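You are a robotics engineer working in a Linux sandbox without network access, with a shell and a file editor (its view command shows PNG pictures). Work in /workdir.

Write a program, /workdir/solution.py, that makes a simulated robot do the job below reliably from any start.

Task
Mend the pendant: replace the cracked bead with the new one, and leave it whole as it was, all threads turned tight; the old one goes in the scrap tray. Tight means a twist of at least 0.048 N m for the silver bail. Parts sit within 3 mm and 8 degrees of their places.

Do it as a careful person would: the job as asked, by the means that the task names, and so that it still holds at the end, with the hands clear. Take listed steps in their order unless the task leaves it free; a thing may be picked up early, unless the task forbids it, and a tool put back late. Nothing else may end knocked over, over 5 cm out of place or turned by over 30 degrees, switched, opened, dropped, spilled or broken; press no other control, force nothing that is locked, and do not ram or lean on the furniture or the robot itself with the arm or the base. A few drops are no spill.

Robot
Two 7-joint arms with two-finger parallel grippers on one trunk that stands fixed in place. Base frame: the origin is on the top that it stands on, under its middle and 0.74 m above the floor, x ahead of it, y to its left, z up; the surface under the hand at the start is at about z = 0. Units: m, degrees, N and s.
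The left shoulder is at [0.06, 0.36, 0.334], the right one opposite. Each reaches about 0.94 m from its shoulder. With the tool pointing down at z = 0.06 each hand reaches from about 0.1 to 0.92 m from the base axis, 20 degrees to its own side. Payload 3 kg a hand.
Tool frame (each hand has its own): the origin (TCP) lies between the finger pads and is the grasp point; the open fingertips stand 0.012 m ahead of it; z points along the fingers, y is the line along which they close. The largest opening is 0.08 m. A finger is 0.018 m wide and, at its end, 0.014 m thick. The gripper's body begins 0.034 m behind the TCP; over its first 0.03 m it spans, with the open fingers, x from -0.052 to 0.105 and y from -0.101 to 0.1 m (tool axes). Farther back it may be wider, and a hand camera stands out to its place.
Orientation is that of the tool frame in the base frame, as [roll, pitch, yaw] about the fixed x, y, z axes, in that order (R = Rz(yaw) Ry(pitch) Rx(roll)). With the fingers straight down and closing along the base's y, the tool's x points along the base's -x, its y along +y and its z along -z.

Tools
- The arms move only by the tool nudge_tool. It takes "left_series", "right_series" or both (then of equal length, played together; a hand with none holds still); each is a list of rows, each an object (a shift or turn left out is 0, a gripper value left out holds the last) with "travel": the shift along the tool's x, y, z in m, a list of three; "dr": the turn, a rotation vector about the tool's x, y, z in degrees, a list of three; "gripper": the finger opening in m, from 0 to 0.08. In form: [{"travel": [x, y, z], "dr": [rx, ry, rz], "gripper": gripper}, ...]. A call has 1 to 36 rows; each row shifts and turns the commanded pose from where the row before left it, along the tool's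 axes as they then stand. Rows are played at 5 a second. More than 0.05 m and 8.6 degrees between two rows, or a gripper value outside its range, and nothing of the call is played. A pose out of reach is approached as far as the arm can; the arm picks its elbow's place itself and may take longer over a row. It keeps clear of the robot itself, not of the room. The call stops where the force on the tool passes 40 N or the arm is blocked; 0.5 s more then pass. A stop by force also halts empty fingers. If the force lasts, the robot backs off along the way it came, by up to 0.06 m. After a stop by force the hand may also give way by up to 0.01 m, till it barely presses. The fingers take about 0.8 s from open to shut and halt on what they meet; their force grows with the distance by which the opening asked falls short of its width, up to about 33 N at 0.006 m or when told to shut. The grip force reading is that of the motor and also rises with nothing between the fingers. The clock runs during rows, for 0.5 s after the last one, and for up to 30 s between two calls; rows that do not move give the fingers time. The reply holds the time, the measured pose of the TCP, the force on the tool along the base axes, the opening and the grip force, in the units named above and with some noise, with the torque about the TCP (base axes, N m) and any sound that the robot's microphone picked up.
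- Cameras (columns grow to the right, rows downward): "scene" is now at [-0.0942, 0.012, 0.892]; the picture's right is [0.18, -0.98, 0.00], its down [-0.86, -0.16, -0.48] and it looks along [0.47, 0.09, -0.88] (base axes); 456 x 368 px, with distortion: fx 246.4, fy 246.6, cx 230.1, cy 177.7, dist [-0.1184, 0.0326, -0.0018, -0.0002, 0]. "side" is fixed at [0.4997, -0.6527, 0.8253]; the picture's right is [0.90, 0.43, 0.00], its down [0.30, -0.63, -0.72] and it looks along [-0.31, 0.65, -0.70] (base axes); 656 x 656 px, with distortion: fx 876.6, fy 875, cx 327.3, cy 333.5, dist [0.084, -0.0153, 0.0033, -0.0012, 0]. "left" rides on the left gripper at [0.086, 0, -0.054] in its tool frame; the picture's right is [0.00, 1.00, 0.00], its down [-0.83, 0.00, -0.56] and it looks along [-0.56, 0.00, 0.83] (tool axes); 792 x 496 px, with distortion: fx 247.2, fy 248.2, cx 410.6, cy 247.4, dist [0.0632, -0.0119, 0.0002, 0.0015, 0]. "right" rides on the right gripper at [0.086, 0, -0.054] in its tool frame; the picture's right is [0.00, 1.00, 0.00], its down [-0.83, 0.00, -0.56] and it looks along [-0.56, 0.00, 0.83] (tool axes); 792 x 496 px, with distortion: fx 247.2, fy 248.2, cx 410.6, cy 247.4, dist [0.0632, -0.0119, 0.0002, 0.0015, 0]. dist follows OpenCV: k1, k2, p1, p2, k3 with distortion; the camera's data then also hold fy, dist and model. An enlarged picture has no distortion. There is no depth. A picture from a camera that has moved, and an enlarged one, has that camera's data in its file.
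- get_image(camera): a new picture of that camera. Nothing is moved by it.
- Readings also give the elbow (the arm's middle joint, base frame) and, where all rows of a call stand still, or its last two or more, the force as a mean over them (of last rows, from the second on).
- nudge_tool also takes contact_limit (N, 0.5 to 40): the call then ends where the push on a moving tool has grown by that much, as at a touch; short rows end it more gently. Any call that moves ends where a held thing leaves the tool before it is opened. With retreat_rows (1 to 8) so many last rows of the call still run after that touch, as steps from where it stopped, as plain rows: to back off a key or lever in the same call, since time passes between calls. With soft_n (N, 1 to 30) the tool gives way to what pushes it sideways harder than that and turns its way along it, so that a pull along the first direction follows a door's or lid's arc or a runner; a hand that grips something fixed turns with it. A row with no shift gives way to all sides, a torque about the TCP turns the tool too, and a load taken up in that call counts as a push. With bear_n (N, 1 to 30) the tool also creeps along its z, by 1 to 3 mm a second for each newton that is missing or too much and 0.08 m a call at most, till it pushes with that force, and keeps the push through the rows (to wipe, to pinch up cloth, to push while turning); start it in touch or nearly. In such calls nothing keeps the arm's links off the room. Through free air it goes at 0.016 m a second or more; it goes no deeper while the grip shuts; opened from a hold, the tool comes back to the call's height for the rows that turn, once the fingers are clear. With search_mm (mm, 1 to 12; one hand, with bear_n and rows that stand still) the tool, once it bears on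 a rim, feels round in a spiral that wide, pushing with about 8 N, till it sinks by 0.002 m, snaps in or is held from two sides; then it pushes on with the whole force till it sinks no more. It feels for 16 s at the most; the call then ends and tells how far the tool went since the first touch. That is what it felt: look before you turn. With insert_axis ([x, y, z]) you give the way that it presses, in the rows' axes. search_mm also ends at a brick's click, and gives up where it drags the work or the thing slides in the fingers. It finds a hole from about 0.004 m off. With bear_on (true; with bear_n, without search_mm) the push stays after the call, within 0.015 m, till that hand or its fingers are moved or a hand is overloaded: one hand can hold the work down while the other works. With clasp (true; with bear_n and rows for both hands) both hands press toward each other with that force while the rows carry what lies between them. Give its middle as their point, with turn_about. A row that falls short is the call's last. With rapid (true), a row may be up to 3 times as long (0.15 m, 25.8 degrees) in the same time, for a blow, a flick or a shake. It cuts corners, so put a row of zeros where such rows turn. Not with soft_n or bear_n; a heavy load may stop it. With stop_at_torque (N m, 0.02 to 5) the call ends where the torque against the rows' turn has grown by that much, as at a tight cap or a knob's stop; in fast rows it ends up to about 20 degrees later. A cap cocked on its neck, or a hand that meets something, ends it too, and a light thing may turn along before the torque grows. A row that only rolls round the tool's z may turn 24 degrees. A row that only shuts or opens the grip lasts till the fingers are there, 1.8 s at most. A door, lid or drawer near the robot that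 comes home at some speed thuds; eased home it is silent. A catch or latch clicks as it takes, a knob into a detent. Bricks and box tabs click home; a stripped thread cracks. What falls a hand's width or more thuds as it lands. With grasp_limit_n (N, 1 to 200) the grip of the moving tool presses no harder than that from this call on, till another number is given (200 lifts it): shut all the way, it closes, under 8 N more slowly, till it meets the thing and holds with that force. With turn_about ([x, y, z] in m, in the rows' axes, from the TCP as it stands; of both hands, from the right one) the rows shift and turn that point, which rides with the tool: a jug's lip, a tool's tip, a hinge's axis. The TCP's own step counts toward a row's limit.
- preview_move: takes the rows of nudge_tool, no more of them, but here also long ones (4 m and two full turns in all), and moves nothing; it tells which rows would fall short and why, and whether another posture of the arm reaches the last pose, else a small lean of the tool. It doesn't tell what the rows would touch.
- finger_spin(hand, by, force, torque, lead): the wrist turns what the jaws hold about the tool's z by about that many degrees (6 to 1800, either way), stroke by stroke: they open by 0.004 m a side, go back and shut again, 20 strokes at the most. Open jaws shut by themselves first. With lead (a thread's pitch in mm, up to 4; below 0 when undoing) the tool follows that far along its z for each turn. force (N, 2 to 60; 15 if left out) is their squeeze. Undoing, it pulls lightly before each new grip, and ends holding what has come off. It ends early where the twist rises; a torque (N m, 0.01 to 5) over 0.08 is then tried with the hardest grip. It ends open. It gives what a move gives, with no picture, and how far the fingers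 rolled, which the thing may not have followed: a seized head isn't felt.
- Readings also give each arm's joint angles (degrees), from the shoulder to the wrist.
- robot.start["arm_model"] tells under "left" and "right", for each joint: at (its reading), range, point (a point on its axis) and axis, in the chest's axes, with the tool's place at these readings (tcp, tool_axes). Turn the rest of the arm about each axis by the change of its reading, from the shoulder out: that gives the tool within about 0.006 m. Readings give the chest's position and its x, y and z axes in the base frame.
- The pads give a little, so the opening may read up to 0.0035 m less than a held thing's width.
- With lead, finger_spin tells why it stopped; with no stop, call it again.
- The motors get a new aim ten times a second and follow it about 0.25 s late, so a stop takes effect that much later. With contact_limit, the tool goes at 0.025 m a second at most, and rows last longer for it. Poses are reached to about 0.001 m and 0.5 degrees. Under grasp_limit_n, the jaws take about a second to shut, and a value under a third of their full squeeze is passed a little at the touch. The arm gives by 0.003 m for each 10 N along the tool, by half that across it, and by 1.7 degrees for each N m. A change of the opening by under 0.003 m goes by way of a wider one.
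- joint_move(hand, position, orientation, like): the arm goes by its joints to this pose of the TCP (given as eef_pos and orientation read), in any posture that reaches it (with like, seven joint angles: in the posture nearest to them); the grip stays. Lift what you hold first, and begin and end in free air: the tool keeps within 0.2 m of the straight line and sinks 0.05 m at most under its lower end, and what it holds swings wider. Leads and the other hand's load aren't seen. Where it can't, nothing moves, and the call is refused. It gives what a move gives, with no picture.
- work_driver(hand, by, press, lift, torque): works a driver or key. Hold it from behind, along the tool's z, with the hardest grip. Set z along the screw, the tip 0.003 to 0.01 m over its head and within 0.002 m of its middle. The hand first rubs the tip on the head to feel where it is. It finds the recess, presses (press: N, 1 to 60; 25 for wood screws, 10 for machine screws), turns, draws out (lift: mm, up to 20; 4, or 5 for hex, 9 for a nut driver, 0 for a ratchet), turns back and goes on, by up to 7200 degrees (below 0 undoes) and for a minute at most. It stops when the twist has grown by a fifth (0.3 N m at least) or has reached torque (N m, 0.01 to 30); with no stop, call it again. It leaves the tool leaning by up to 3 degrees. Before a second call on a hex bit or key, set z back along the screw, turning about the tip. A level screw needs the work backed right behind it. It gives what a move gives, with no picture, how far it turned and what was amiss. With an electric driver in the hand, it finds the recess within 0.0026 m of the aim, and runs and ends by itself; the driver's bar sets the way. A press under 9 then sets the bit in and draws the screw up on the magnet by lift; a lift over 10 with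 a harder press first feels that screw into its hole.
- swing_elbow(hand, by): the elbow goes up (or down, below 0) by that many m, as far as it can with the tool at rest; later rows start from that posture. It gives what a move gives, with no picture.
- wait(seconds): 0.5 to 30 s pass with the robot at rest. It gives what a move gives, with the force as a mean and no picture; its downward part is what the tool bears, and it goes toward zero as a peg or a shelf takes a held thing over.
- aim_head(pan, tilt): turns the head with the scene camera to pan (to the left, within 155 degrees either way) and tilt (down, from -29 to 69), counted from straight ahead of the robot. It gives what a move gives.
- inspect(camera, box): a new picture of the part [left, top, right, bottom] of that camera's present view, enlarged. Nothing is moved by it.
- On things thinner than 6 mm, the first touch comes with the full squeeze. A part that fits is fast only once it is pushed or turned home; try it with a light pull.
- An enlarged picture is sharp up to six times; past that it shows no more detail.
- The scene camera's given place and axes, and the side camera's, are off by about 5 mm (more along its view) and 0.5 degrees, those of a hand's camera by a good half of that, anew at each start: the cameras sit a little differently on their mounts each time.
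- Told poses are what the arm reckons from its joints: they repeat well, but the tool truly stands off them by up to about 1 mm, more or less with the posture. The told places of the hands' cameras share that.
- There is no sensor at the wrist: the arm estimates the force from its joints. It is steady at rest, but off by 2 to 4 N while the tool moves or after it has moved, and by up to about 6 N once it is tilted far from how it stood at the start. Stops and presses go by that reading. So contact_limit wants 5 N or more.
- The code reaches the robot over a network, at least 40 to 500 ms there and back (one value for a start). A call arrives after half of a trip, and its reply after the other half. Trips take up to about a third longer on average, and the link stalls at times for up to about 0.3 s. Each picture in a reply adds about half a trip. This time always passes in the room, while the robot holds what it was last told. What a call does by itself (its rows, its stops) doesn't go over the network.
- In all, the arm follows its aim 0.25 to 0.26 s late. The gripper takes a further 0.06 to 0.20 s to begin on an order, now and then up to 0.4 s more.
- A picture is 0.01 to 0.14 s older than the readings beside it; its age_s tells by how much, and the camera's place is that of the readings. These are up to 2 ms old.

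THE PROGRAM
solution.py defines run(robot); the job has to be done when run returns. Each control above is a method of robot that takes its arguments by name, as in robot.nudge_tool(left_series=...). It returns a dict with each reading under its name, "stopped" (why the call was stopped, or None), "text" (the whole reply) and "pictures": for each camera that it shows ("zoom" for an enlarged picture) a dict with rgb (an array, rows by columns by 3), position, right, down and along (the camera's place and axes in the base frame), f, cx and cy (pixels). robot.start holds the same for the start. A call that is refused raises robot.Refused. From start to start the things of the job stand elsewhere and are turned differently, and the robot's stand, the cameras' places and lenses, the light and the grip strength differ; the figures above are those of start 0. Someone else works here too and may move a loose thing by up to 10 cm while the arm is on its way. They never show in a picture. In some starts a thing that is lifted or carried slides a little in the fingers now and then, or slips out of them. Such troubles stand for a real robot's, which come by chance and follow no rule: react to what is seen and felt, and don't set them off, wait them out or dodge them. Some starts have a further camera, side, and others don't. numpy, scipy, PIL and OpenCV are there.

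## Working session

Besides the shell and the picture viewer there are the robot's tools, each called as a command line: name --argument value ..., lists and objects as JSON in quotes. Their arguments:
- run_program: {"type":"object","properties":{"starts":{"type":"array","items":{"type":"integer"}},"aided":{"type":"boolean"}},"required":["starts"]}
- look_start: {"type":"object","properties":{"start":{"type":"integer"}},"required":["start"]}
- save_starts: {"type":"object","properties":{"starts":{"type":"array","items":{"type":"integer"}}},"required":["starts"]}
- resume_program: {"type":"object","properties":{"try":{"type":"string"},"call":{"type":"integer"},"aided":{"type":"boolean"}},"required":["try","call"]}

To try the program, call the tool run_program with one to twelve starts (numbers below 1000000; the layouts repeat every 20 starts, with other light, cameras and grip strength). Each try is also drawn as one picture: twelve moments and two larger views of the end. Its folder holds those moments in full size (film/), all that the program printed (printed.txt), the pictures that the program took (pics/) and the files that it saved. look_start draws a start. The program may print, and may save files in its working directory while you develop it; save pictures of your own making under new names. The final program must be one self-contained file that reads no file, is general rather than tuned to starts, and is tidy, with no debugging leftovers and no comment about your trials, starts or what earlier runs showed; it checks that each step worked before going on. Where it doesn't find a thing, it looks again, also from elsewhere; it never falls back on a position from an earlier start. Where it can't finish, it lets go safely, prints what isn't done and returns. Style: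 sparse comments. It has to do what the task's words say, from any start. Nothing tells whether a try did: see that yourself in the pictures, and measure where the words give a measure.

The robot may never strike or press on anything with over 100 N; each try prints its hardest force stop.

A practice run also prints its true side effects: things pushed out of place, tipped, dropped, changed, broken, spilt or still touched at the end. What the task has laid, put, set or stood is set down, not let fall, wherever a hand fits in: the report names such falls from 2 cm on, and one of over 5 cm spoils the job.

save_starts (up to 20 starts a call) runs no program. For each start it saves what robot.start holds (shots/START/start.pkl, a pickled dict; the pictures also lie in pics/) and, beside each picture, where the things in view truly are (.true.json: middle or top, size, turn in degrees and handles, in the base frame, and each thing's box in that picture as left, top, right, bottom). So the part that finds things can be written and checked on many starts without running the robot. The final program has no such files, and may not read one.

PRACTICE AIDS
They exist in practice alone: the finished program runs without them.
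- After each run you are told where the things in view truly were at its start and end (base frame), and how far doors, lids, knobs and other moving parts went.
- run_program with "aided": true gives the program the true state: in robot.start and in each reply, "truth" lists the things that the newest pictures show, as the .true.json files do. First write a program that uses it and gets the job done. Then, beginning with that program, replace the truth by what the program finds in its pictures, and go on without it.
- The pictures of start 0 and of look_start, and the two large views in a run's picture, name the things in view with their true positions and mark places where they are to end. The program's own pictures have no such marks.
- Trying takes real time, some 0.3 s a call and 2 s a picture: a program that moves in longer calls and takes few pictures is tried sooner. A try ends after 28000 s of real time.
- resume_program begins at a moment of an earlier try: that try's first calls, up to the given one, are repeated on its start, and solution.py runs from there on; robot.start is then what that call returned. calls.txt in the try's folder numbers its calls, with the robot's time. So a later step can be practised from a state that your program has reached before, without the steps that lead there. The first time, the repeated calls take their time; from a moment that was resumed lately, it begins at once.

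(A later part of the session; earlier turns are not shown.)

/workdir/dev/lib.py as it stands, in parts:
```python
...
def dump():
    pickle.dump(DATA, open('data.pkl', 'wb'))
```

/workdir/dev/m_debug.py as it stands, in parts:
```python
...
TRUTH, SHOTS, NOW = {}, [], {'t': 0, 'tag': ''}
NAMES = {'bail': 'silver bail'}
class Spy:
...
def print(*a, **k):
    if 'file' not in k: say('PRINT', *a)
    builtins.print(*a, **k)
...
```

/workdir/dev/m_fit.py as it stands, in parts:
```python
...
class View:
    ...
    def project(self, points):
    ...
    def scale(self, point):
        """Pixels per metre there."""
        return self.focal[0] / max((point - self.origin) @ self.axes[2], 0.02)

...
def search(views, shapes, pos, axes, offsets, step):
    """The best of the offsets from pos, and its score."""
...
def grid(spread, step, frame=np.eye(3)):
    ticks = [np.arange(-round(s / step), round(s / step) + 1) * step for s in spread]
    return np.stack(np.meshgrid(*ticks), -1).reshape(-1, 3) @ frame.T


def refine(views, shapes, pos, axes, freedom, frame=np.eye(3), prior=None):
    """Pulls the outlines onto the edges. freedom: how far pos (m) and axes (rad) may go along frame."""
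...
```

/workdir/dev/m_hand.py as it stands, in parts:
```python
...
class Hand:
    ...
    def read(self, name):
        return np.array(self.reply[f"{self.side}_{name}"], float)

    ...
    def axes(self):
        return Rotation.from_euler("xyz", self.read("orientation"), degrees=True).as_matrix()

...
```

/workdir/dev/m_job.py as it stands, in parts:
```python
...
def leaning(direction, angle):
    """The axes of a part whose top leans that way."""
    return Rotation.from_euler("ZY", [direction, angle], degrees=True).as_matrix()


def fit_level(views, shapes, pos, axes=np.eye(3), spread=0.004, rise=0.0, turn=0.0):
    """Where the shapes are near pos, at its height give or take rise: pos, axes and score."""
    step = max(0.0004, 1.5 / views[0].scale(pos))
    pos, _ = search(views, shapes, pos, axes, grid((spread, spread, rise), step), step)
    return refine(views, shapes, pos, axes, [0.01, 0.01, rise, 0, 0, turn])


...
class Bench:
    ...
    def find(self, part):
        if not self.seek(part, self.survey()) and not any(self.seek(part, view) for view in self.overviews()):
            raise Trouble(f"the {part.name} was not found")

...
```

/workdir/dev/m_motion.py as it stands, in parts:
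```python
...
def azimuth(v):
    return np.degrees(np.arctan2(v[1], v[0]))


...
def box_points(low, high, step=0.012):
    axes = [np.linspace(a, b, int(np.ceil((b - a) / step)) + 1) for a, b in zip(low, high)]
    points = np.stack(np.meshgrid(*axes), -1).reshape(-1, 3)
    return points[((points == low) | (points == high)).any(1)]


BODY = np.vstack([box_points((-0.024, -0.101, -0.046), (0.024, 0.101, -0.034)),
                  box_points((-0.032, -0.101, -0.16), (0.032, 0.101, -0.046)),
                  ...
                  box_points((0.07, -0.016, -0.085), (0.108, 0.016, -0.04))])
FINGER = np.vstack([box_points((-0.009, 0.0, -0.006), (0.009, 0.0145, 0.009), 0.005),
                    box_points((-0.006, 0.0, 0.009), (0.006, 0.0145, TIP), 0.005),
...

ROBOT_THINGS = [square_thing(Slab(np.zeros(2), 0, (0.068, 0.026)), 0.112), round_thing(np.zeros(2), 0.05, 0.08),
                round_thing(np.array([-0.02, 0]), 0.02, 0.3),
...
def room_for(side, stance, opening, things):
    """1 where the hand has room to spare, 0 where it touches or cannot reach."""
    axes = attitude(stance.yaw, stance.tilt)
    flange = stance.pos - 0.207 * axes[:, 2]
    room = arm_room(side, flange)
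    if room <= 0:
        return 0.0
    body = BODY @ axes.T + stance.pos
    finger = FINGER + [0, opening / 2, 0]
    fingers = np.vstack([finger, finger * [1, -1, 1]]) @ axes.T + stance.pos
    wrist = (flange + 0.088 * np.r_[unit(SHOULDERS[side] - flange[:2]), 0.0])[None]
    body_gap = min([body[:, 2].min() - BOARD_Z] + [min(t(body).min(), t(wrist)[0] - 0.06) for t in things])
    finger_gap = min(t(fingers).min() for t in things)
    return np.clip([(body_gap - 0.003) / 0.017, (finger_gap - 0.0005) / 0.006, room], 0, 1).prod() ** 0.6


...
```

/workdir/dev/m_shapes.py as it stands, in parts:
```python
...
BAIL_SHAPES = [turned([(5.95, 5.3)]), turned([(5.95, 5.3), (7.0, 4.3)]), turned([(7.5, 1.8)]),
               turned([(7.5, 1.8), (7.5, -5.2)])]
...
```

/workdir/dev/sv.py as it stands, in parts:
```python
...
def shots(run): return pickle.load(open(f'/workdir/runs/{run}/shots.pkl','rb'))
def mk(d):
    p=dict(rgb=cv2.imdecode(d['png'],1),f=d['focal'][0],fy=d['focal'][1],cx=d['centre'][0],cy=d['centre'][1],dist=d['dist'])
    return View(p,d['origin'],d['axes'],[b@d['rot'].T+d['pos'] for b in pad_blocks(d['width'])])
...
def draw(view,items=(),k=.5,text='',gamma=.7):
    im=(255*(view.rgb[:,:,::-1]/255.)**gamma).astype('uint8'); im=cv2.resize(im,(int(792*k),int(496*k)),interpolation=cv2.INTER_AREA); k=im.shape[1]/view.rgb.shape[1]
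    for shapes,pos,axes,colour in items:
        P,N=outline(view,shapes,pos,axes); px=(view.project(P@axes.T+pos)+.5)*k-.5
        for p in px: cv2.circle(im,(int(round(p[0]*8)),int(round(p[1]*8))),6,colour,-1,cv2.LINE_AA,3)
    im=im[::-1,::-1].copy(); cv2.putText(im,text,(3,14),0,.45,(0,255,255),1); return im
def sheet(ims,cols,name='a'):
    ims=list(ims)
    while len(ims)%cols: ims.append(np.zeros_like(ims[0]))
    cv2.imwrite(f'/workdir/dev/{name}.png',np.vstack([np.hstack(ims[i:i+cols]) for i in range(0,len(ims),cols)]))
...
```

```bash
cd /workdir; for s in 1 3 6 7 8 9 10 11 13 15 16; do echo "== $s"; awk '/STEP bail held -> tight/{f=1} f' runs/020_start$s/log.txt | awk '/finger_spin/{exit} 1' | grep -E "lower short|pin " | sed -E "s/n=1 up \[[^]]*\]//; s/ +/ /g" | cut -c1-190;  grep -E "'by': -1800" runs/020_start$s/log.txt | sed -E 's/.*rolled/rolled/' | cut -c1-20 | tr '\n' ' '; grep -m1 "measure bail" runs/020_start$s/log.txt | sed 's/.*true/true/'; done; grep -h "vice" runs/020_start8/printed.txt | head
```

```text
== 1
 424.4 pin 126 fit [0.2106 0.0793 0.1399] score 0.68 moved [0.7, -0.7, 0.0] [0.21, 0.08, 0.074]
 427.2 lower short 0.9 [0.2106 0.0790 0.1505] [-3.0, 0.2, 2.8]
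rolled -971.0 | None rolled -650.0 | it h true [0.19, -0.046, 0.019] tilt 0 yaw 166.0
== 3
 426.9 pin -145 fit [ 0.2102 -0.0198 0.1402] score 0.57 moved [-0.0, -0.2, 0.0] [0.21, -0.02, 0.074]
 429.7 lower short 0.5 [ 0.2098 -0.0201 0.1508] [-0.7, -0.4, 1.0]
rolled -950.0 | None rolled -590.0 | it h true [0.25, -0.135, 0.019] tilt 0 yaw -50.0
== 6
 433.0 pin 124 fit [0.2101 0.0798 0.1399] score 0.54 moved [0.3, 0.3, -0.0] [0.21, 0.08, 0.074]
 435.7 lower short 0.8 [0.2099 0.0792 0.1510] [1.6, 0.7, 2.8]
rolled -970.0 | None rolled -650.0 | it h true [0.19, -0.045, 0.019] tilt 0 yaw 166.0
== 7
 405.2 pin -145 fit [ 0.2118 -0.0183 0.1399] score 0.57 moved [2.0, 1.2, -0.0] [0.21, -0.02, 0.074]
 407.8 lower short 2.1 [ 0.2132 -0.0181 0.1514] [-0.5, 0.0, 4.7]
 409.1 lower short 0.2 [ 0.2118 -0.0186 0.1495] [-3.0, -3.2, 0.1]
rolled -950.0 | None rolled -590.0 | it h true [0.265, 0.09, 0.019] tilt 0 yaw -95.0
== 8
 435.6 pin 125 fit [0.2095 0.0807 0.1395] score 0.56 moved [-0.7, 1.0, 0.0] [0.21, 0.08, 0.074]
 438.7 lower short 2.8 [0.2089 0.0815 0.1524] [0.2, -3.2, -1.8]
 439.8 lower short 1.1 [0.2091 0.0814 0.1507] [1.5, -1.0, 1.0]
rolled -970.0 | None rolled -650.0 | it h true [0.19, -0.045, 0.019] tilt 0 yaw 166.0
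== 9
 461.7 pin 245 fit [ 0.2096 -0.0191 0.1401] score 0.67 moved [-0.5, -0.1, 0.0] [0.21, -0.02, 0.074]
 465.5 lower short -0.1 [ 0.2095 -0.0189 0.1499] [-4.5, -1.3, -5.0]
rolled -960.0 | None rolled -600.0 | it h true [0.266, -0.09, 0.019] tilt 0 yaw -118.0
== 10
 541.7 pin 125 fit [0.2094 0.0803 0.1395] score 0.64 moved [-0.4, 0.3, 0.0] [0.21, 0.08, 0.074]
 544.8 lower short 2.5 [0.2097 0.0800 0.1517] [0.0, 1.9, -5.6]
 546.0 lower short 2.5 [0.2093 0.0806 0.1517] [0.7, -1.8, 1.2]
 550.9 pin 125 fit [0.2093 0.0801 0.1395] score 0.76 moved [-0.1, -0.2, 0.0] [0.21, 0.08, 0.074]
 554.1 lower short 4.0 [0.2083 0.0827 0.1532] [1.3, 0.3, -0.4]
 555.6 lower short 1.7 [0.2080 0.0823 0.1509] [0.9, 2.3, 0.2]
rolled -970.0 | None rolled -650.0 | it h true [0.19, -0.045, 0.019] tilt 0 yaw 166.0
== 11
 421.4 pin 76 fit [ 0.2106 -0.0193 0.1396] score 0.74 moved [-0.0, 0.4, 0.0] [0.21, -0.02, 0.074]
 424.0 lower short 1.5 [ 0.2104 -0.0196 0.1514] [0.2, -2.1, 1.6]
 425.0 lower short 1.6 [ 0.2107 -0.0185 0.1515] [-1.9, -4.8, 5.9]
rolled -960.0 | None rolled -600.0 | it h true [0.145, 0.09, 0.019] tilt 0 yaw -155.0
== 13
 461.6 lower short -0.0 [0.2651 0.0443 0.0222] [-0.2, 1.4, 0.7]
 476.6 lower short -0.4 [0.2649 0.0441 0.0216] [-0.6, 0.6, 2.7]
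 486.4 pin -77 fit [ 0.2107 -0.0700 0.1395] score 0.65 moved [-0.0, -0.3, 0.0] [0.21, -0.07, 0.074]
 489.8 lower short 1.0 [ 0.2107 -0.0696 0.1500] [-1.9, 2.7, 2.4]
rolled -940.0 | None rolled -580.0 | it h true [0.19, 0.045, 0.019] tilt 0 yaw -69.0
== 15
 439.9 pin 254 fit [0.2098 0.0801 0.1402] score 0.67 moved [-0.1, 0.2, 0.0] [0.21, 0.08, 0.074]
 442.6 lower short 0.3 [0.2100 0.0800 0.1506] [-1.3, 0.7, 0.9]
rolled -1010.0 | Non rolled -600.0 | it h true [0.265, 0.18, 0.019] tilt 0 yaw -166.0
== 16
 482.9 pin 75 fit [ 0.2094 -0.0206 0.1396] score 0.69 moved [0.0, -0.3, 0.0] [0.21, -0.02, 0.074]
 486.5 lower short 1.0 [ 0.2096 -0.0206 0.1508] [0.1, 2.6, 0.0]
rolled -960.0 | None rolled -600.0 | it h true [0.145, 0.075, 0.019] tilt 0 yaw -155.0
```

```bash
cd /workdir/dev; python - <<'E'
from sv import *
ims=[]
for s,tag in ((1,'bail|tight|loose'),(3,'bail|held|loose'),(8,'bail|held|tight'),(9,'bail|pin|tight'),(10,'bail|loose|tight'),(13,'bail|pin|tight')):
    D=[d for d in shots(f'020_start{s}') if d['tag']==tag and d['point'] is not None]
    for d in (D[0],D[-1]):
        v=mk(d); t=d['truth']['silver bail']; c=v.project(np.array(t['centre'])); h=.018*v.scale(np.array(t['centre'])); k=320/(2*h)
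        M=np.array([[-k,0,160+k*c[0]],[0,-k,160+k*c[1]]])
        im=cv2.warpAffine(v.rgb[:,:,::-1].copy(),M,(320,320),flags=cv2.INTER_CUBIC)
        cv2.putText(im,f"{s} yaw {t['yaw']} cam {azimuth(v.axes[2]):.0f}",(3,14),0,.5,(0,255,255),1); ims.append(im)
print(t)
sheet(ims,4)
E
```

```text
{'name': 'silver bail', 'centre': [0.211, -0.07, 0.145], 'size': [0.015, 0.014, 0.023], 'yaw': -9.0, 'tilt': 0, 'foot_top_z': [0.134, 0.157], 'at': None}
```

View /workdir/dev/a.png

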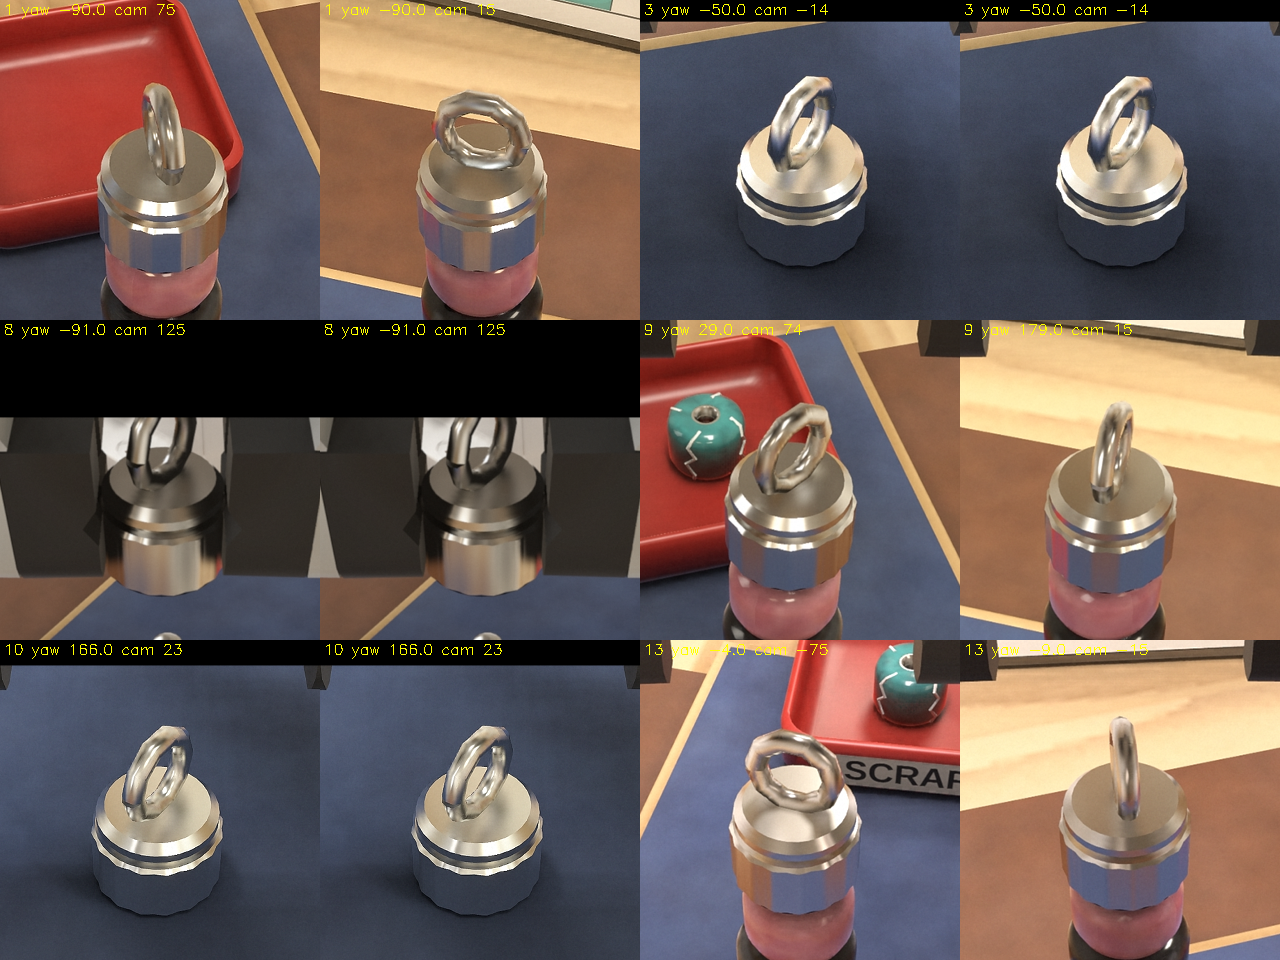

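```bash
cd /workdir/dev
cat > t13.py <<'E'
from sv import *
import multiprocessing as mp
def ring(R,r,h):
    a=np.linspace(0,2*np.pi,24,endpoint=False)[:,None]; b=np.radians(np.arange(-90,91,22.5))[None]
    rr=R+r*np.cos(b)
    return np.stack([rr*np.cos(a),r*np.sin(b)+0*a,h+rr*np.sin(a)],-1).reshape(-1,3)/1000
def data():
    out=[]
    for s in (1,3,4,6,7,8,9,10,11,13,15,16):
        D=[d for d in shots(f'020_start{s}') if d['tag'].startswith('bail') and d['point'] is not None]
        for d in D:
            t=d['truth']['silver bail']; c=np.array(t['centre'])
            if np.linalg.norm(d['point']-c)<.013 and d['width']>.02: out.append((s,d))
    return out
def prep(a):
    s,d=a; v=mk(d); t=d['truth']['silver bail']; c=np.array(t['centre'])-[0,0,.0052]
    pos,_,sc=fit_level([v],BAIL_SHAPES,c,spread=.002)
    return pos,sc
if __name__=='__main__':
    D=data(); print(len(D))
    with mp.Pool(8) as p: P=p.map(prep,D)
    pickle.dump([(s,d,pos,sc) for (s,d),(pos,sc) in zip(D,P)],open('/tmp/ring.pkl','wb'))
    V=[(mk(d),pos,d['truth']['silver bail']['yaw']) for (s,d),(pos,sc) in list(zip(D,P))[::4]]
    for R,r,h in [(R,r,h) for R in (3.7,4.0,4.3) for r in (1.1,1.3,1.5) for h in (10.4,10.8,11.2,11.6)]:
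        sh=[ring(R,r,h)]
        print(R,r,h,round(np.mean([search([v],sh,pos,leaning(y,0),np.zeros((1,3)),.0003)[1] for v,pos,y in V]),3),end=' | ')
E
nproc; time python t13.py
```

```text
2
120
3.7 1.1 10.4 0.521 | 3.7 1.1 10.8 0.533 | 3.7 1.1 11.2 0.459 | 3.7 1.1 11.6 0.374 | 3.7 1.3 10.4 0.557 | 3.7 1.3 10.8 0.508 | 3.7 1.3 11.2 0.406 | 3.7 1.3 11.6 0.343 | 3.7 1.5 10.4 0.522 | 3.7 1.5 10.8 0.406 | 3.7 1.5 11.2 0.351 | 3.7 1.5 11.6 0.305 | 4.0 1.1 10.4 0.548 | 4.0 1.1 10.8 0.495 | 4.0 1.1 11.2 0.41 | 4.0 1.1 11.6 0.348 | 4.0 1.3 10.4 0.546 | 4.0 1.3 10.8 0.433 | 4.0 1.3 11.2 0.375 | 4.0 1.3 11.6 0.328 | 4.0 1.5 10.4 0.429 | 4.0 1.5 10.8 0.352 | 4.0 1.5 11.2 0.299 | 4.0 1.5 11.6 0.282 | 4.3 1.1 10.4 0.526 | 4.3 1.1 10.8 0.43 | 4.3 1.1 11.2 0.37 | 4.3 1.1 11.6 0.328 | 4.3 1.3 10.4 0.466 | 4.3 1.3 10.8 0.38 | 4.3 1.3 11.2 0.325 | 4.3 1.3 11.6 0.311 | 4.3 1.5 10.4 0.335 | 4.3 1.5 10.8 0.303 | 4.3 1.5 11.2 0.287 | 4.3 1.5 11.6 0.26 | 
real	0m5.035s
user	0m6.822s
sys	0m1.086s
```

```bash
cd /workdir/dev; cat > t14.py <<'E'
from t13 import *
D=pickle.load(open('/tmp/ring.pkl','rb'))
V=[(mk(d),pos,d['truth']['silver bail']['yaw'],s,d) for s,d,pos,sc in D]
res=[]
for R,r,h in [(R,r,h) for R in (3.6,3.8,4.0,4.2) for r in (1.1,1.25,1.4) for h in (9.8,10.0,10.2,10.4,10.6)]:
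    sh=[ring(R,r,h)]
    res.append((round(np.mean([search([v],sh,pos,leaning(y,0),np.zeros((1,3)),.0003)[1] for v,pos,y,_,_ in V[::3]]),3),R,r,h))
res.sort(reverse=True); print(res[:6])
sh=[ring(*res[0][1:])]
def facing(views,pos):
    sc=[search(views,sh,pos,leaning(y,0),grid((.0003,.0003,.0003),.0003),.0003)[1] for y in range(0,180,6)]
    _,R,s=refine(views,sh,pos,leaning(6*np.argmax(sc),0),[.0003]*3+[0,0,.2])
    return azimuth(R[:,0]),s,6*np.argmax(sc)
w=lambda a:(a+90)%180-90
errs=[];ims=[]
for v,pos,y,s,d in V:
    f,sc,c=facing([v],pos); errs.append((round(w(y-azimuth(v.axes[2]))),round(w(f-y),1),round(w(c-y)),round(sc,2),s,d['t']))
    if abs(w(f-y))>4: ims.append(draw(v,[(sh,pos,leaning(f,0),G)],text=str(errs[-1][:5])))
e=np.array(errs); print('single',np.percentile(abs(e[:,1]),[50,80,95,100]),'mean',e[:,1].mean(),'min score',e[:,3].min())
for x in sorted(errs):
    if abs(x[1])>3: print(x)
two=[]
for a,b in zip(V,V[1:]):
    if a[3]==b[3] and 0<b[4]['t']-a[4]['t']<5 and a[1][2]>.1:
        pos,_,_=fit_level([a[0],b[0]],BAIL_SHAPES,b[1],spread=.001,rise=.001)
        f,sc,c=facing([a[0],b[0]],pos); two.append(w(f-b[2]))
print('two',len(two),np.round(two,1),np.mean(two))
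if ims: sheet(ims[:12],4)
E
time python t14.py
```

```text
[(np.float64(0.618), 4.2, 1.25, 9.8), (np.float64(0.599), 4.2, 1.25, 10.0), (np.float64(0.598), 4.0, 1.4, 9.8), (np.float64(0.594), 4.2, 1.4, 9.8), (np.float64(0.59), 4.0, 1.25, 10.2), (np.float64(0.583), 4.2, 1.1, 10.2)]
single [0.8   2.2   4.125 6.3  ] mean 0.21749999999999992 min score 0.550000011920929
(-85, np.float64(4.8), 4, np.float32(0.69), 11, 506.7)
(-36, np.float64(3.8), 2, np.float32(0.73), 3, 412.2)
(-36, np.float64(5.6), 8, np.float32(0.68), 10, 170.0)
(-36, np.float64(5.8), 8, np.float32(0.73), 6, 164.6)
(0, np.float64(3.2), 4, np.float32(0.72), 15, 162.2)
(12, np.float64(-3.4), -3, np.float32(0.71), 6, 580.8)
(13, np.float64(-3.8), -4, np.float32(0.7), 6, 489.3)
(14, np.float64(-3.9), -6, np.float32(0.6), 10, 727.7)
(15, np.float64(-4.6), -6, np.float32(0.66), 6, 21.0)
(15, np.float64(-3.5), -6, np.float32(0.62), 10, 618.0)
(75, np.float64(-6.0), -11, np.float32(0.62), 1, 600.0)
(75, np.float64(6.3), 6, np.float32(0.6), 10, 621.4)
(82, np.float64(3.2), 5, np.float32(0.71), 1, 110.8)
(82, np.float64(4.1), 5, np.float32(0.65), 8, 105.3)
two 47 [-0.   1.8 -0.4  0.   0.5  0.3 -0.5 -0.5 -0.7  0.7  0.5  0.1  1.6 -3.2 -2.7  0.4  0.7 -1.1 -0.6  0.5  3.4  0.5 -0.   0.1 -1.2 -0.   0.3  0.2  2.4 -0.3 -0.4  0.2  1.6  2.3  0.   0.3  0.3 -1.3 -0.7
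 -0.6  0.6  0.6 -0.  -0.2  0.5 -0.9 -0.8] 0.08422887164948331
real	0m12.820s
user	0m10.204s
sys	0m2.533s
```

```bash
cd /workdir/dev; sed -i 's/for R in (3.6,3.8,4.0,4.2) for r in (1.1,1.25,1.4) for h in (9.8,10.0,10.2,10.4,10.6)/for R in (4.1,4.3,4.5,4.7) for r in (1.1,1.2,1.3,1.4) for h in (9.0,9.2,9.4,9.6,9.8)/' t14.py; cat >> t14.py <<'E'
sheet([draw(v,[(sh+BAIL_SHAPES,pos,leaning(y,0),G)],k=.8) [40:360,150:480] for v,pos,y,s,d in V[::15]],4)
E
python t14.py
```

```text
[(np.float64(0.629), 4.5, 1.1, 9.8), (np.float64(0.626), 4.3, 1.2, 9.8), (np.float64(0.618), 4.3, 1.3, 9.8), (np.float64(0.616), 4.5, 1.1, 9.6), (np.float64(0.613), 4.3, 1.2, 9.6), (np.float64(0.608), 4.1, 1.4, 9.8)]
single [0.9  2.   3.11 6.8 ] mean -0.03916666666666665 min score 0.5299999713897705
(-38, np.float64(4.1), 5, np.float32(0.57), 8, 108.6)
(-37, np.float64(5.7), 8, np.float32(0.68), 1, 409.2)
(-27, np.float64(3.7), 5, np.float32(0.7), 7, 392.2)
(15, np.float64(-6.8), -6, np.float32(0.63), 6, 21.0)
(73, np.float64(-3.1), -4, np.float32(0.62), 6, 492.0)
(74, np.float64(-3.1), -5, np.float32(0.63), 8, 496.8)
(75, np.float64(-5.5), -6, np.float32(0.59), 10, 621.4)
(76, np.float64(-3.3), -1, np.float32(0.61), 1, 502.2)
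two 47 [ 0.9  0.3  0.3  0.8 -0.5 -0.3  0.5  0.2  0.7 -0.4 -0.3 -0.8  1.1 -2.5 -2.  -0.8  0.5 -0.3 -0.9  1.4  0.4  1.4 -1.4  0.9 -1.3  0.6 -0.6  0.9  0.8 -0.6 -0.1  1.   1.2  1.2  0.4  0.4  0.3  0.3  1.2
 -0.5  0.7 -1.  -1.4  0.7 -0.  -0.3 -0.2] 0.06015573280281096
```

View /workdir/dev/a.png

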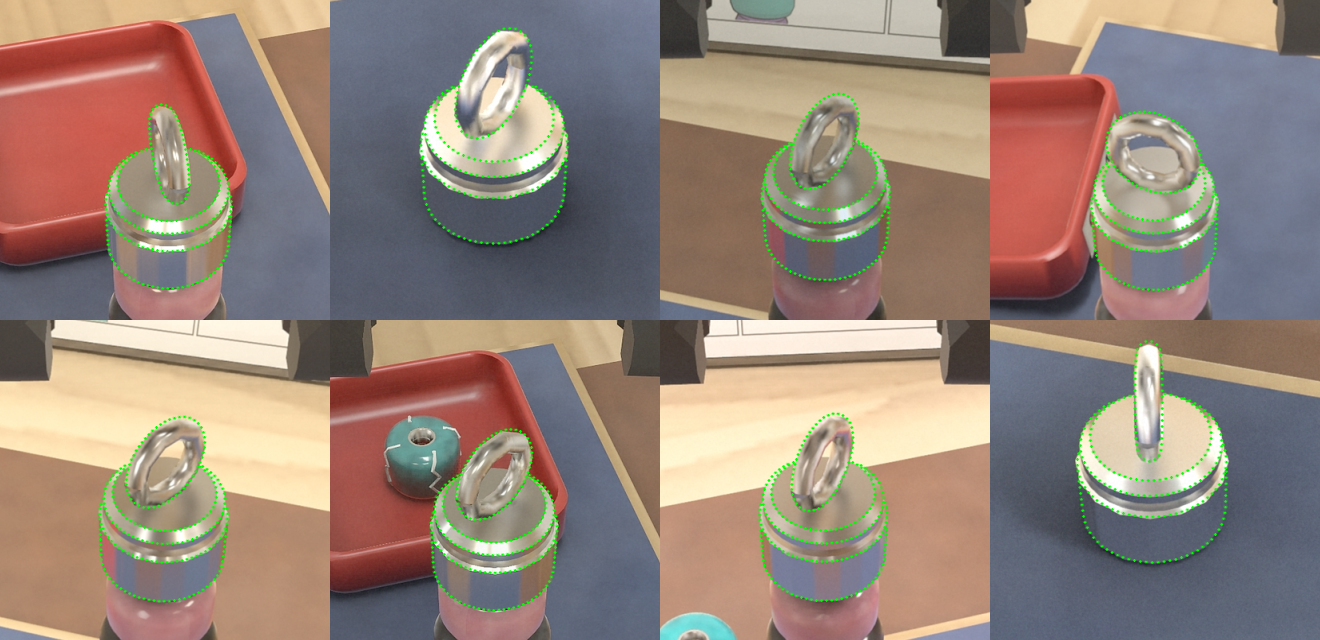

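```bash
cd /workdir; python - <<'E'
import re,glob,numpy as np,ast,collections
np.set_printoptions(precision=2,suppress=True,linewidth=200)
C=collections.defaultdict(list); S=[];Pn=[]
for f in glob.glob('runs/020_*/log.txt')+glob.glob('runs/019_*/log.txt'):
    name=None
    for l in open(f):
        m=re.search(r'STEP (\w+)',l)
        if m: name=m[1]
        c=re.search(r'\[\[([-\d., ]+)\], ([\d.]+)\]',l); sc=re.search(r'score (\d\.\d+)',l)
        if c and (not sc or float(sc[1])>.45):
            n=re.search(r'measure (\w+)',l); n=n[1] if n else name
            C[n].append([*map(float,c[1].split(',')),float(c[2])])
        mv=re.search(r'moved \[([-\d.]+), ([-\d.]+)',l)
        if 'sits_well' in l: S.append((round(np.hypot(float(mv[1]),float(mv[2])),1),name,float(sc[1])))
        if '  pin ' in l and mv: Pn.append(round(np.hypot(float(mv[1]),float(mv[2])),1))
        if 'measure' in l and 'False' in l: print(f[5:16],name,l[:60],l[l.find('true'):].strip())
for k,v in C.items(): v=np.array(v); print(k,len(v),'min',v.min(0),'med',np.median(v,0),'max',v.max(0))
print(sorted(S,reverse=True)[:25]); print(np.percentile([s[0] for s in S],[50,75,90])); print(sorted(Pn,reverse=True)[:20],len(Pn))
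E
```

```text
020_start15 amber  325.3   measure amber bead False fit [0.1127 0.0918 0.0170] true [0.154, 0.022, 0.015] tilt 0 yaw 98.0
020_start10 new  346.2   measure new bead False fit [0.2612 0.0181 0.0190] s true [0.202, 0.002, 0.016] tilt 0 yaw -48.0
020_start7/ cracked  275.6   measure cracked bead False fit [ 0.3098 -0.1314  0. true [0.313, -0.13, 0.016] tilt 10 yaw -98.0
020_start16 new  305.4   measure new bead False fit [ 0.1232 -0.0393  0.0160 true [0.123, -0.039, 0.016] tilt 0 yaw -178.0
020_start16 new  324.1   measure new bead False fit [ 0.1227 -0.0393  0.0160 true [0.123, -0.039, 0.016] tilt 0 yaw -178.0
020_start13 bail  425.9   measure bail False fit [0.1935 0.0475 0.0155] score true [0.116, 0.027, 0.019] tilt 0 yaw -62.0
new 46 min [-1.1  -0.37 -0.44  0.3 ] med [-0.8  -0.29  0.07  1.85] max [-0.5  -0.25  0.51  3.4 ]
bail 79 min [ 0.06 -0.41  0.11  0.4 ] med [ 0.19 -0.34  0.4   1.2 ] max [ 0.25 -0.21  0.89  2.  ]
pink 37 min [ 0.41 -0.31 -0.    0.1 ] med [ 0.51 -0.23  0.47  0.6 ] max [ 0.55 -0.17  0.83  1.3 ]
black 37 min [ 0.07 -0.36 -0.9   0.2 ] med [ 0.17 -0.29 -0.36  0.5 ] max [ 0.21 -0.24 -0.07  1.4 ]
amber 40 min [ 0.56 -1.22 -0.42  0.2 ] med [ 0.68 -1.    0.01  0.8 ] max [ 0.72 -0.86  0.26  1.6 ]
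cracked 15 min [-0.4  -0.36 -0.32  0.7 ] med [-0.26 -0.33  0.18  1.3 ] max [-0.11 -0.28  0.61  2.2 ]
[(np.float64(3.5), 'amber', 0.62), (np.float64(1.7), 'pink', 0.67), (np.float64(1.5), 'bail', 0.54), (np.float64(1.4), 'bail', 0.54), (np.float64(1.1), 'pink', 0.8), (np.float64(1.1), 'amber', 0.84), (np.float64(1.1), 'amber', 0.8), (np.float64(1.0), 'amber', 0.85), (np.float64(0.9), 'pink', 0.79), (np.float64(0.8), 'black', 0.85), (np.float64(0.8), 'black', 0.84), (np.float64(0.6), 'pink', 0.84), (np.float64(0.6), 'new', 0.78), (np.float64(0.6), 'black', 0.84), (np.float64(0.6), 'amber', 0.81), (np.float64(0.5), 'pink', 0.87), (np.float64(0.5), 'new', 0.85), (np.float64(0.5), 'new', 0.83), (np.float64(0.5), 'new', 0.82), (np.float64(0.5), 'new', 0.74), (np.float64(0.5), 'amber', 0.85), (np.float64(0.4), 'pink', 0.85), (np.float64(0.4), 'pink', 0.8), (np.float64(0.4), 'pink', 0.78), (np.float64(0.4), 'new', 0.84)]
[0.35 0.5  1.09]
[np.float64(2.3), np.float64(1.2), np.float64(1.1), np.float64(1.0), np.float64(0.9), np.float64(0.7), np.float64(0.6), np.float64(0.6), np.float64(0.6), np.float64(0.5), np.float64(0.5), np.float64(0.5), np.float64(0.5), np.float64(0.5), np.float64(0.5), np.float64(0.5), np.float64(0.5), np.float64(0.5), np.float64(0.5), np.float64(0.4)] 106
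```

```bash
cd /workdir/dev; python - <<'E'
s=open('m_motion.py').read()
old=s[s.index('BODY = np.vstack'):s.index('FINGER = np.vstack')]
new='''BODY = np.vstack([box_points((-0.022, -0.101, -0.08), (0.022, 0.101, -0.034)),
                  box_points((-0.032, -0.101, -0.14), (0.032, 0.101, -0.085)),
                  box_points((-0.045, -0.045, -0.26), (0.045, 0.045, -0.1)),
                  box_points((-0.052, -0.024, -0.085), (-0.028, 0.024, -0.034)),
                  box_points((0.03, -0.008, -0.1), (0.075, 0.008, -0.05)),
                  box_points((0.07, -0.016, -0.085), (0.106, 0.016, -0.04))])
'''
s=s.replace(old,new).replace('(body_gap - 0.003) / 0.017','(body_gap - 0.002) / 0.018').replace('(0.068, 0.026)), 0.112)','(0.068, 0.025)), 0.11)')
open('m_motion.py','w').write(s)
E
python t12.py
```

```text
left -60 20 arm 1.0 body [4, 8, 48, 2, 3, 19, 31] wr 55 f 6
left -240 -20 arm 1.0 body [4, 8, 48, 2, 3, 26, 18] wr 55 f 6
left -160 -20 arm 1.0 body [2, 20, 70, 1, 16, 3, 18] wr 90 f 23
left -230 -20 arm 1.0 body [3, 21, 66, 1, 11, 16, 18] wr 52 f 13
left 30 10 arm 1.0 body [1, 1, 42, 15, 27, 26, 41] wr 87 f 16
left -220 -20 arm 1.0 body [1, 19, 69, 3, 16, 7, 18] wr 51 f 16
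left -230 -25 arm 1.0 body [6, 24, 69, 1, 6, 12, 8] wr 37 f 13
left -50 5 arm 1.0 body [1, 13, 50, 24, 31, 31, 46] wr 64 f 10
left 30 5 arm 1.0 body [2, 1, 41, 24, 30, 31, 46] wr 76 f 15
left -150 -20 arm 1.0 body [1, 19, 69, 3, 16, 7, 18] wr 97 f 18
left -215 -20 arm 1.0 body [1, 20, 69, 1, 20, 3, 18] wr 51 f 18
left -200 -20 arm 1.0 body [2, 23, 72, 3, 1, 3, 18] wr 56 f 26
left -55 25 arm 1.0 body [1, 19, 61, 1, 5, 12, 26] wr 39 f 12
left -235 -25 arm 1.0 body [7, 19, 61, 1, 5, 18, 8] wr 39 f 12
left -45 0 arm 1.0 body [0, 6, 50, 31, 36, 36, 51] wr 62 f 13
left 30 0 arm 1.0 body [-1, 1, 41, 34, 33, 36, 51] wr 62 f 14
left -50 0 arm 1.0 body [-1, 10, 43, 31, 38, 36, 51] wr 62 f 9
left -55 0 arm 1.0 body [-2, 3, 34, 27, 31, 36, 51] wr 62 f 5
left -145 0 arm 1.0 body [-4, 11, 50, 31, 37, 37, 51] wr 62 f 11
right 35 15 arm 1.0 body [3, 12, 51, 8, 21, 21, 36] wr 60 f 14
right 120 -20 arm 0.1 body [4, 8, 48, 2, 3, 26, 18] wr 119 f 6
right 35 10 arm 1.0 body [1, 9, 50, 17, 28, 26, 41] wr 74 f 13
right 200 -20 arm 1.0 body [2, 20, 70, 1, 16, 3, 18] wr 49 f 23
right 130 -20 arm 0.4 body [3, 21, 66, 1, 11, 16, 18] wr 109 f 13
right 30 10 arm 1.0 body [1, 1, 42, 15, 27, 26, 41] wr 75 f 16
right 40 15 arm 1.0 body [1, 17, 59, 3, 18, 21, 36] wr 60 f 11
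right 140 -20 arm 0.6 body [1, 19, 69, 3, 16, 7, 18] wr 99 f 16
right 130 -25 arm 0.2 body [6, 24, 69, 1, 6, 12, 8] wr 112 f 13
right 30 5 arm 1.0 body [2, 1, 41, 24, 30, 31, 46] wr 79 f 15
right 210 -20 arm 1.0 body [1, 19, 69, 3, 16, 7, 18] wr 46 f 18
right 145 -20 arm 0.8 body [1, 20, 69, 1, 20, 3, 18] wr 94 f 18
right 160 -20 arm 1.0 body [2, 23, 72, 3, 1, 3, 18] wr 78 f 26
right 125 -25 arm -0.0 body [7, 19, 61, 1, 5, 18, 8] wr 118 f 12
right 30 0 arm 1.0 body [-1, 1, 41, 34, 33, 36, 51] wr 75 f 14
right 35 0 arm 1.0 body [-4, 9, 50, 31, 36, 36, 51] wr 75 f 11
right 215 0 arm 1.0 body [-4, 11, 50, 31, 37, 37, 51] wr 75 f 11
right 125 0 arm 1.0 body [-4, 3, 34, 27, 31, 36, 51] wr 75 f 5
right 120 0 arm 1.0 body [-5, -5, 26, 21, 25, 36, 51] wr 75 f 1
```

```bash
cd /workdir; grep -n -i -B3 -A9 "TROUBLE" runs/014_start8/printed.txt | cut -c1-220; grep -n -B2 -A4 "left the tool" runs/020_*/log.txt | cut -c1-250
```

```text
9-parked True [ 0.145 -0.05   0.022] 14.66671520694645 pink bead [0.144, -0.05, 0.013] yaw -92.0 tilt 0
10-  gripped black bead t=204.3 w=0.015 inhand [-0.2  0.3  8.9] tilt 0
11-  off black bead t=206.8 w=0.015 inhand [ 0.3 -0.3  8.4] tilt 0
12:TROUBLE the right hand was stopped: stopped in row 10 (right hand): the held thing left the tool; the commanded pose is now the measured one
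13-   silver bail [0.225, -0.09, 0.019] yaw 91.0 tilt 0
14-   pink bead [0.144, -0.05, 0.013] yaw -92.0 tilt 0
15-   black bead [0.143, 0.169, 0.014] yaw -36.0 tilt 0
16-   amber bead [0.21, 0.08, 0.105] yaw -90.0 tilt 0
17-   new bead [0.282, -0.036, 0.016] yaw 92.0 tilt 0
18-   cracked bead [0.21, 0.08, 0.091] yaw -90.0 tilt 0
runs/020_start3/log.txt-48- 261.1   lower short 0.8 [ 0.2128 -0.0208  0.0986] [-0.4, -0.7, -1.2]
runs/020_start3/log.txt-49- 263.3   grasp cracked bead w 0.0207 [-0.0024  0.0000  0.0076]
runs/020_start3/log.txt:50: 265.9 nudge_tool {} [0.2132, -0.0209, 0.1682] [-0.4, -0.8, -0.1] w 0.0 rolled None | stopped in row 9 (left hand): the held thing left the tool; the commanded pose is now the 
runs/020_start3/log.txt:51: 265.9 PRINT cracked bead: the left hand stopped in row 9 (left hand): the held thing left the tool; the commanded pose is now the measured one
runs/020_start3/log.txt-52- 270.9 STEP cracked bead lost -> tray
runs/020_start3/log.txt-53- 274.1   pin -15 fit [ 0.2101 -0.0197  0.1402] score 0.60 moved [0.0, -0.1, -0.0] n=1 up [0.0, -0.0, 1.0] [0.21, -0.02, 0.074]
runs/020_start3/log.txt-54- 274.1   on_seat True fit [ 0.2100 -0.0196  0.0912] score 0.58 moved [-0.0, 0.1, 0.0] n=1 up [0.0, 0.0, 1.0] [[-0.29, -0.34, -0.32], 2.2] true [0.21, -0.02, 0.091] tilt 0 yaw -88.0
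runs/020_start3/log.txt-55- 274.1 STEP cracked bead pin -> tray
```

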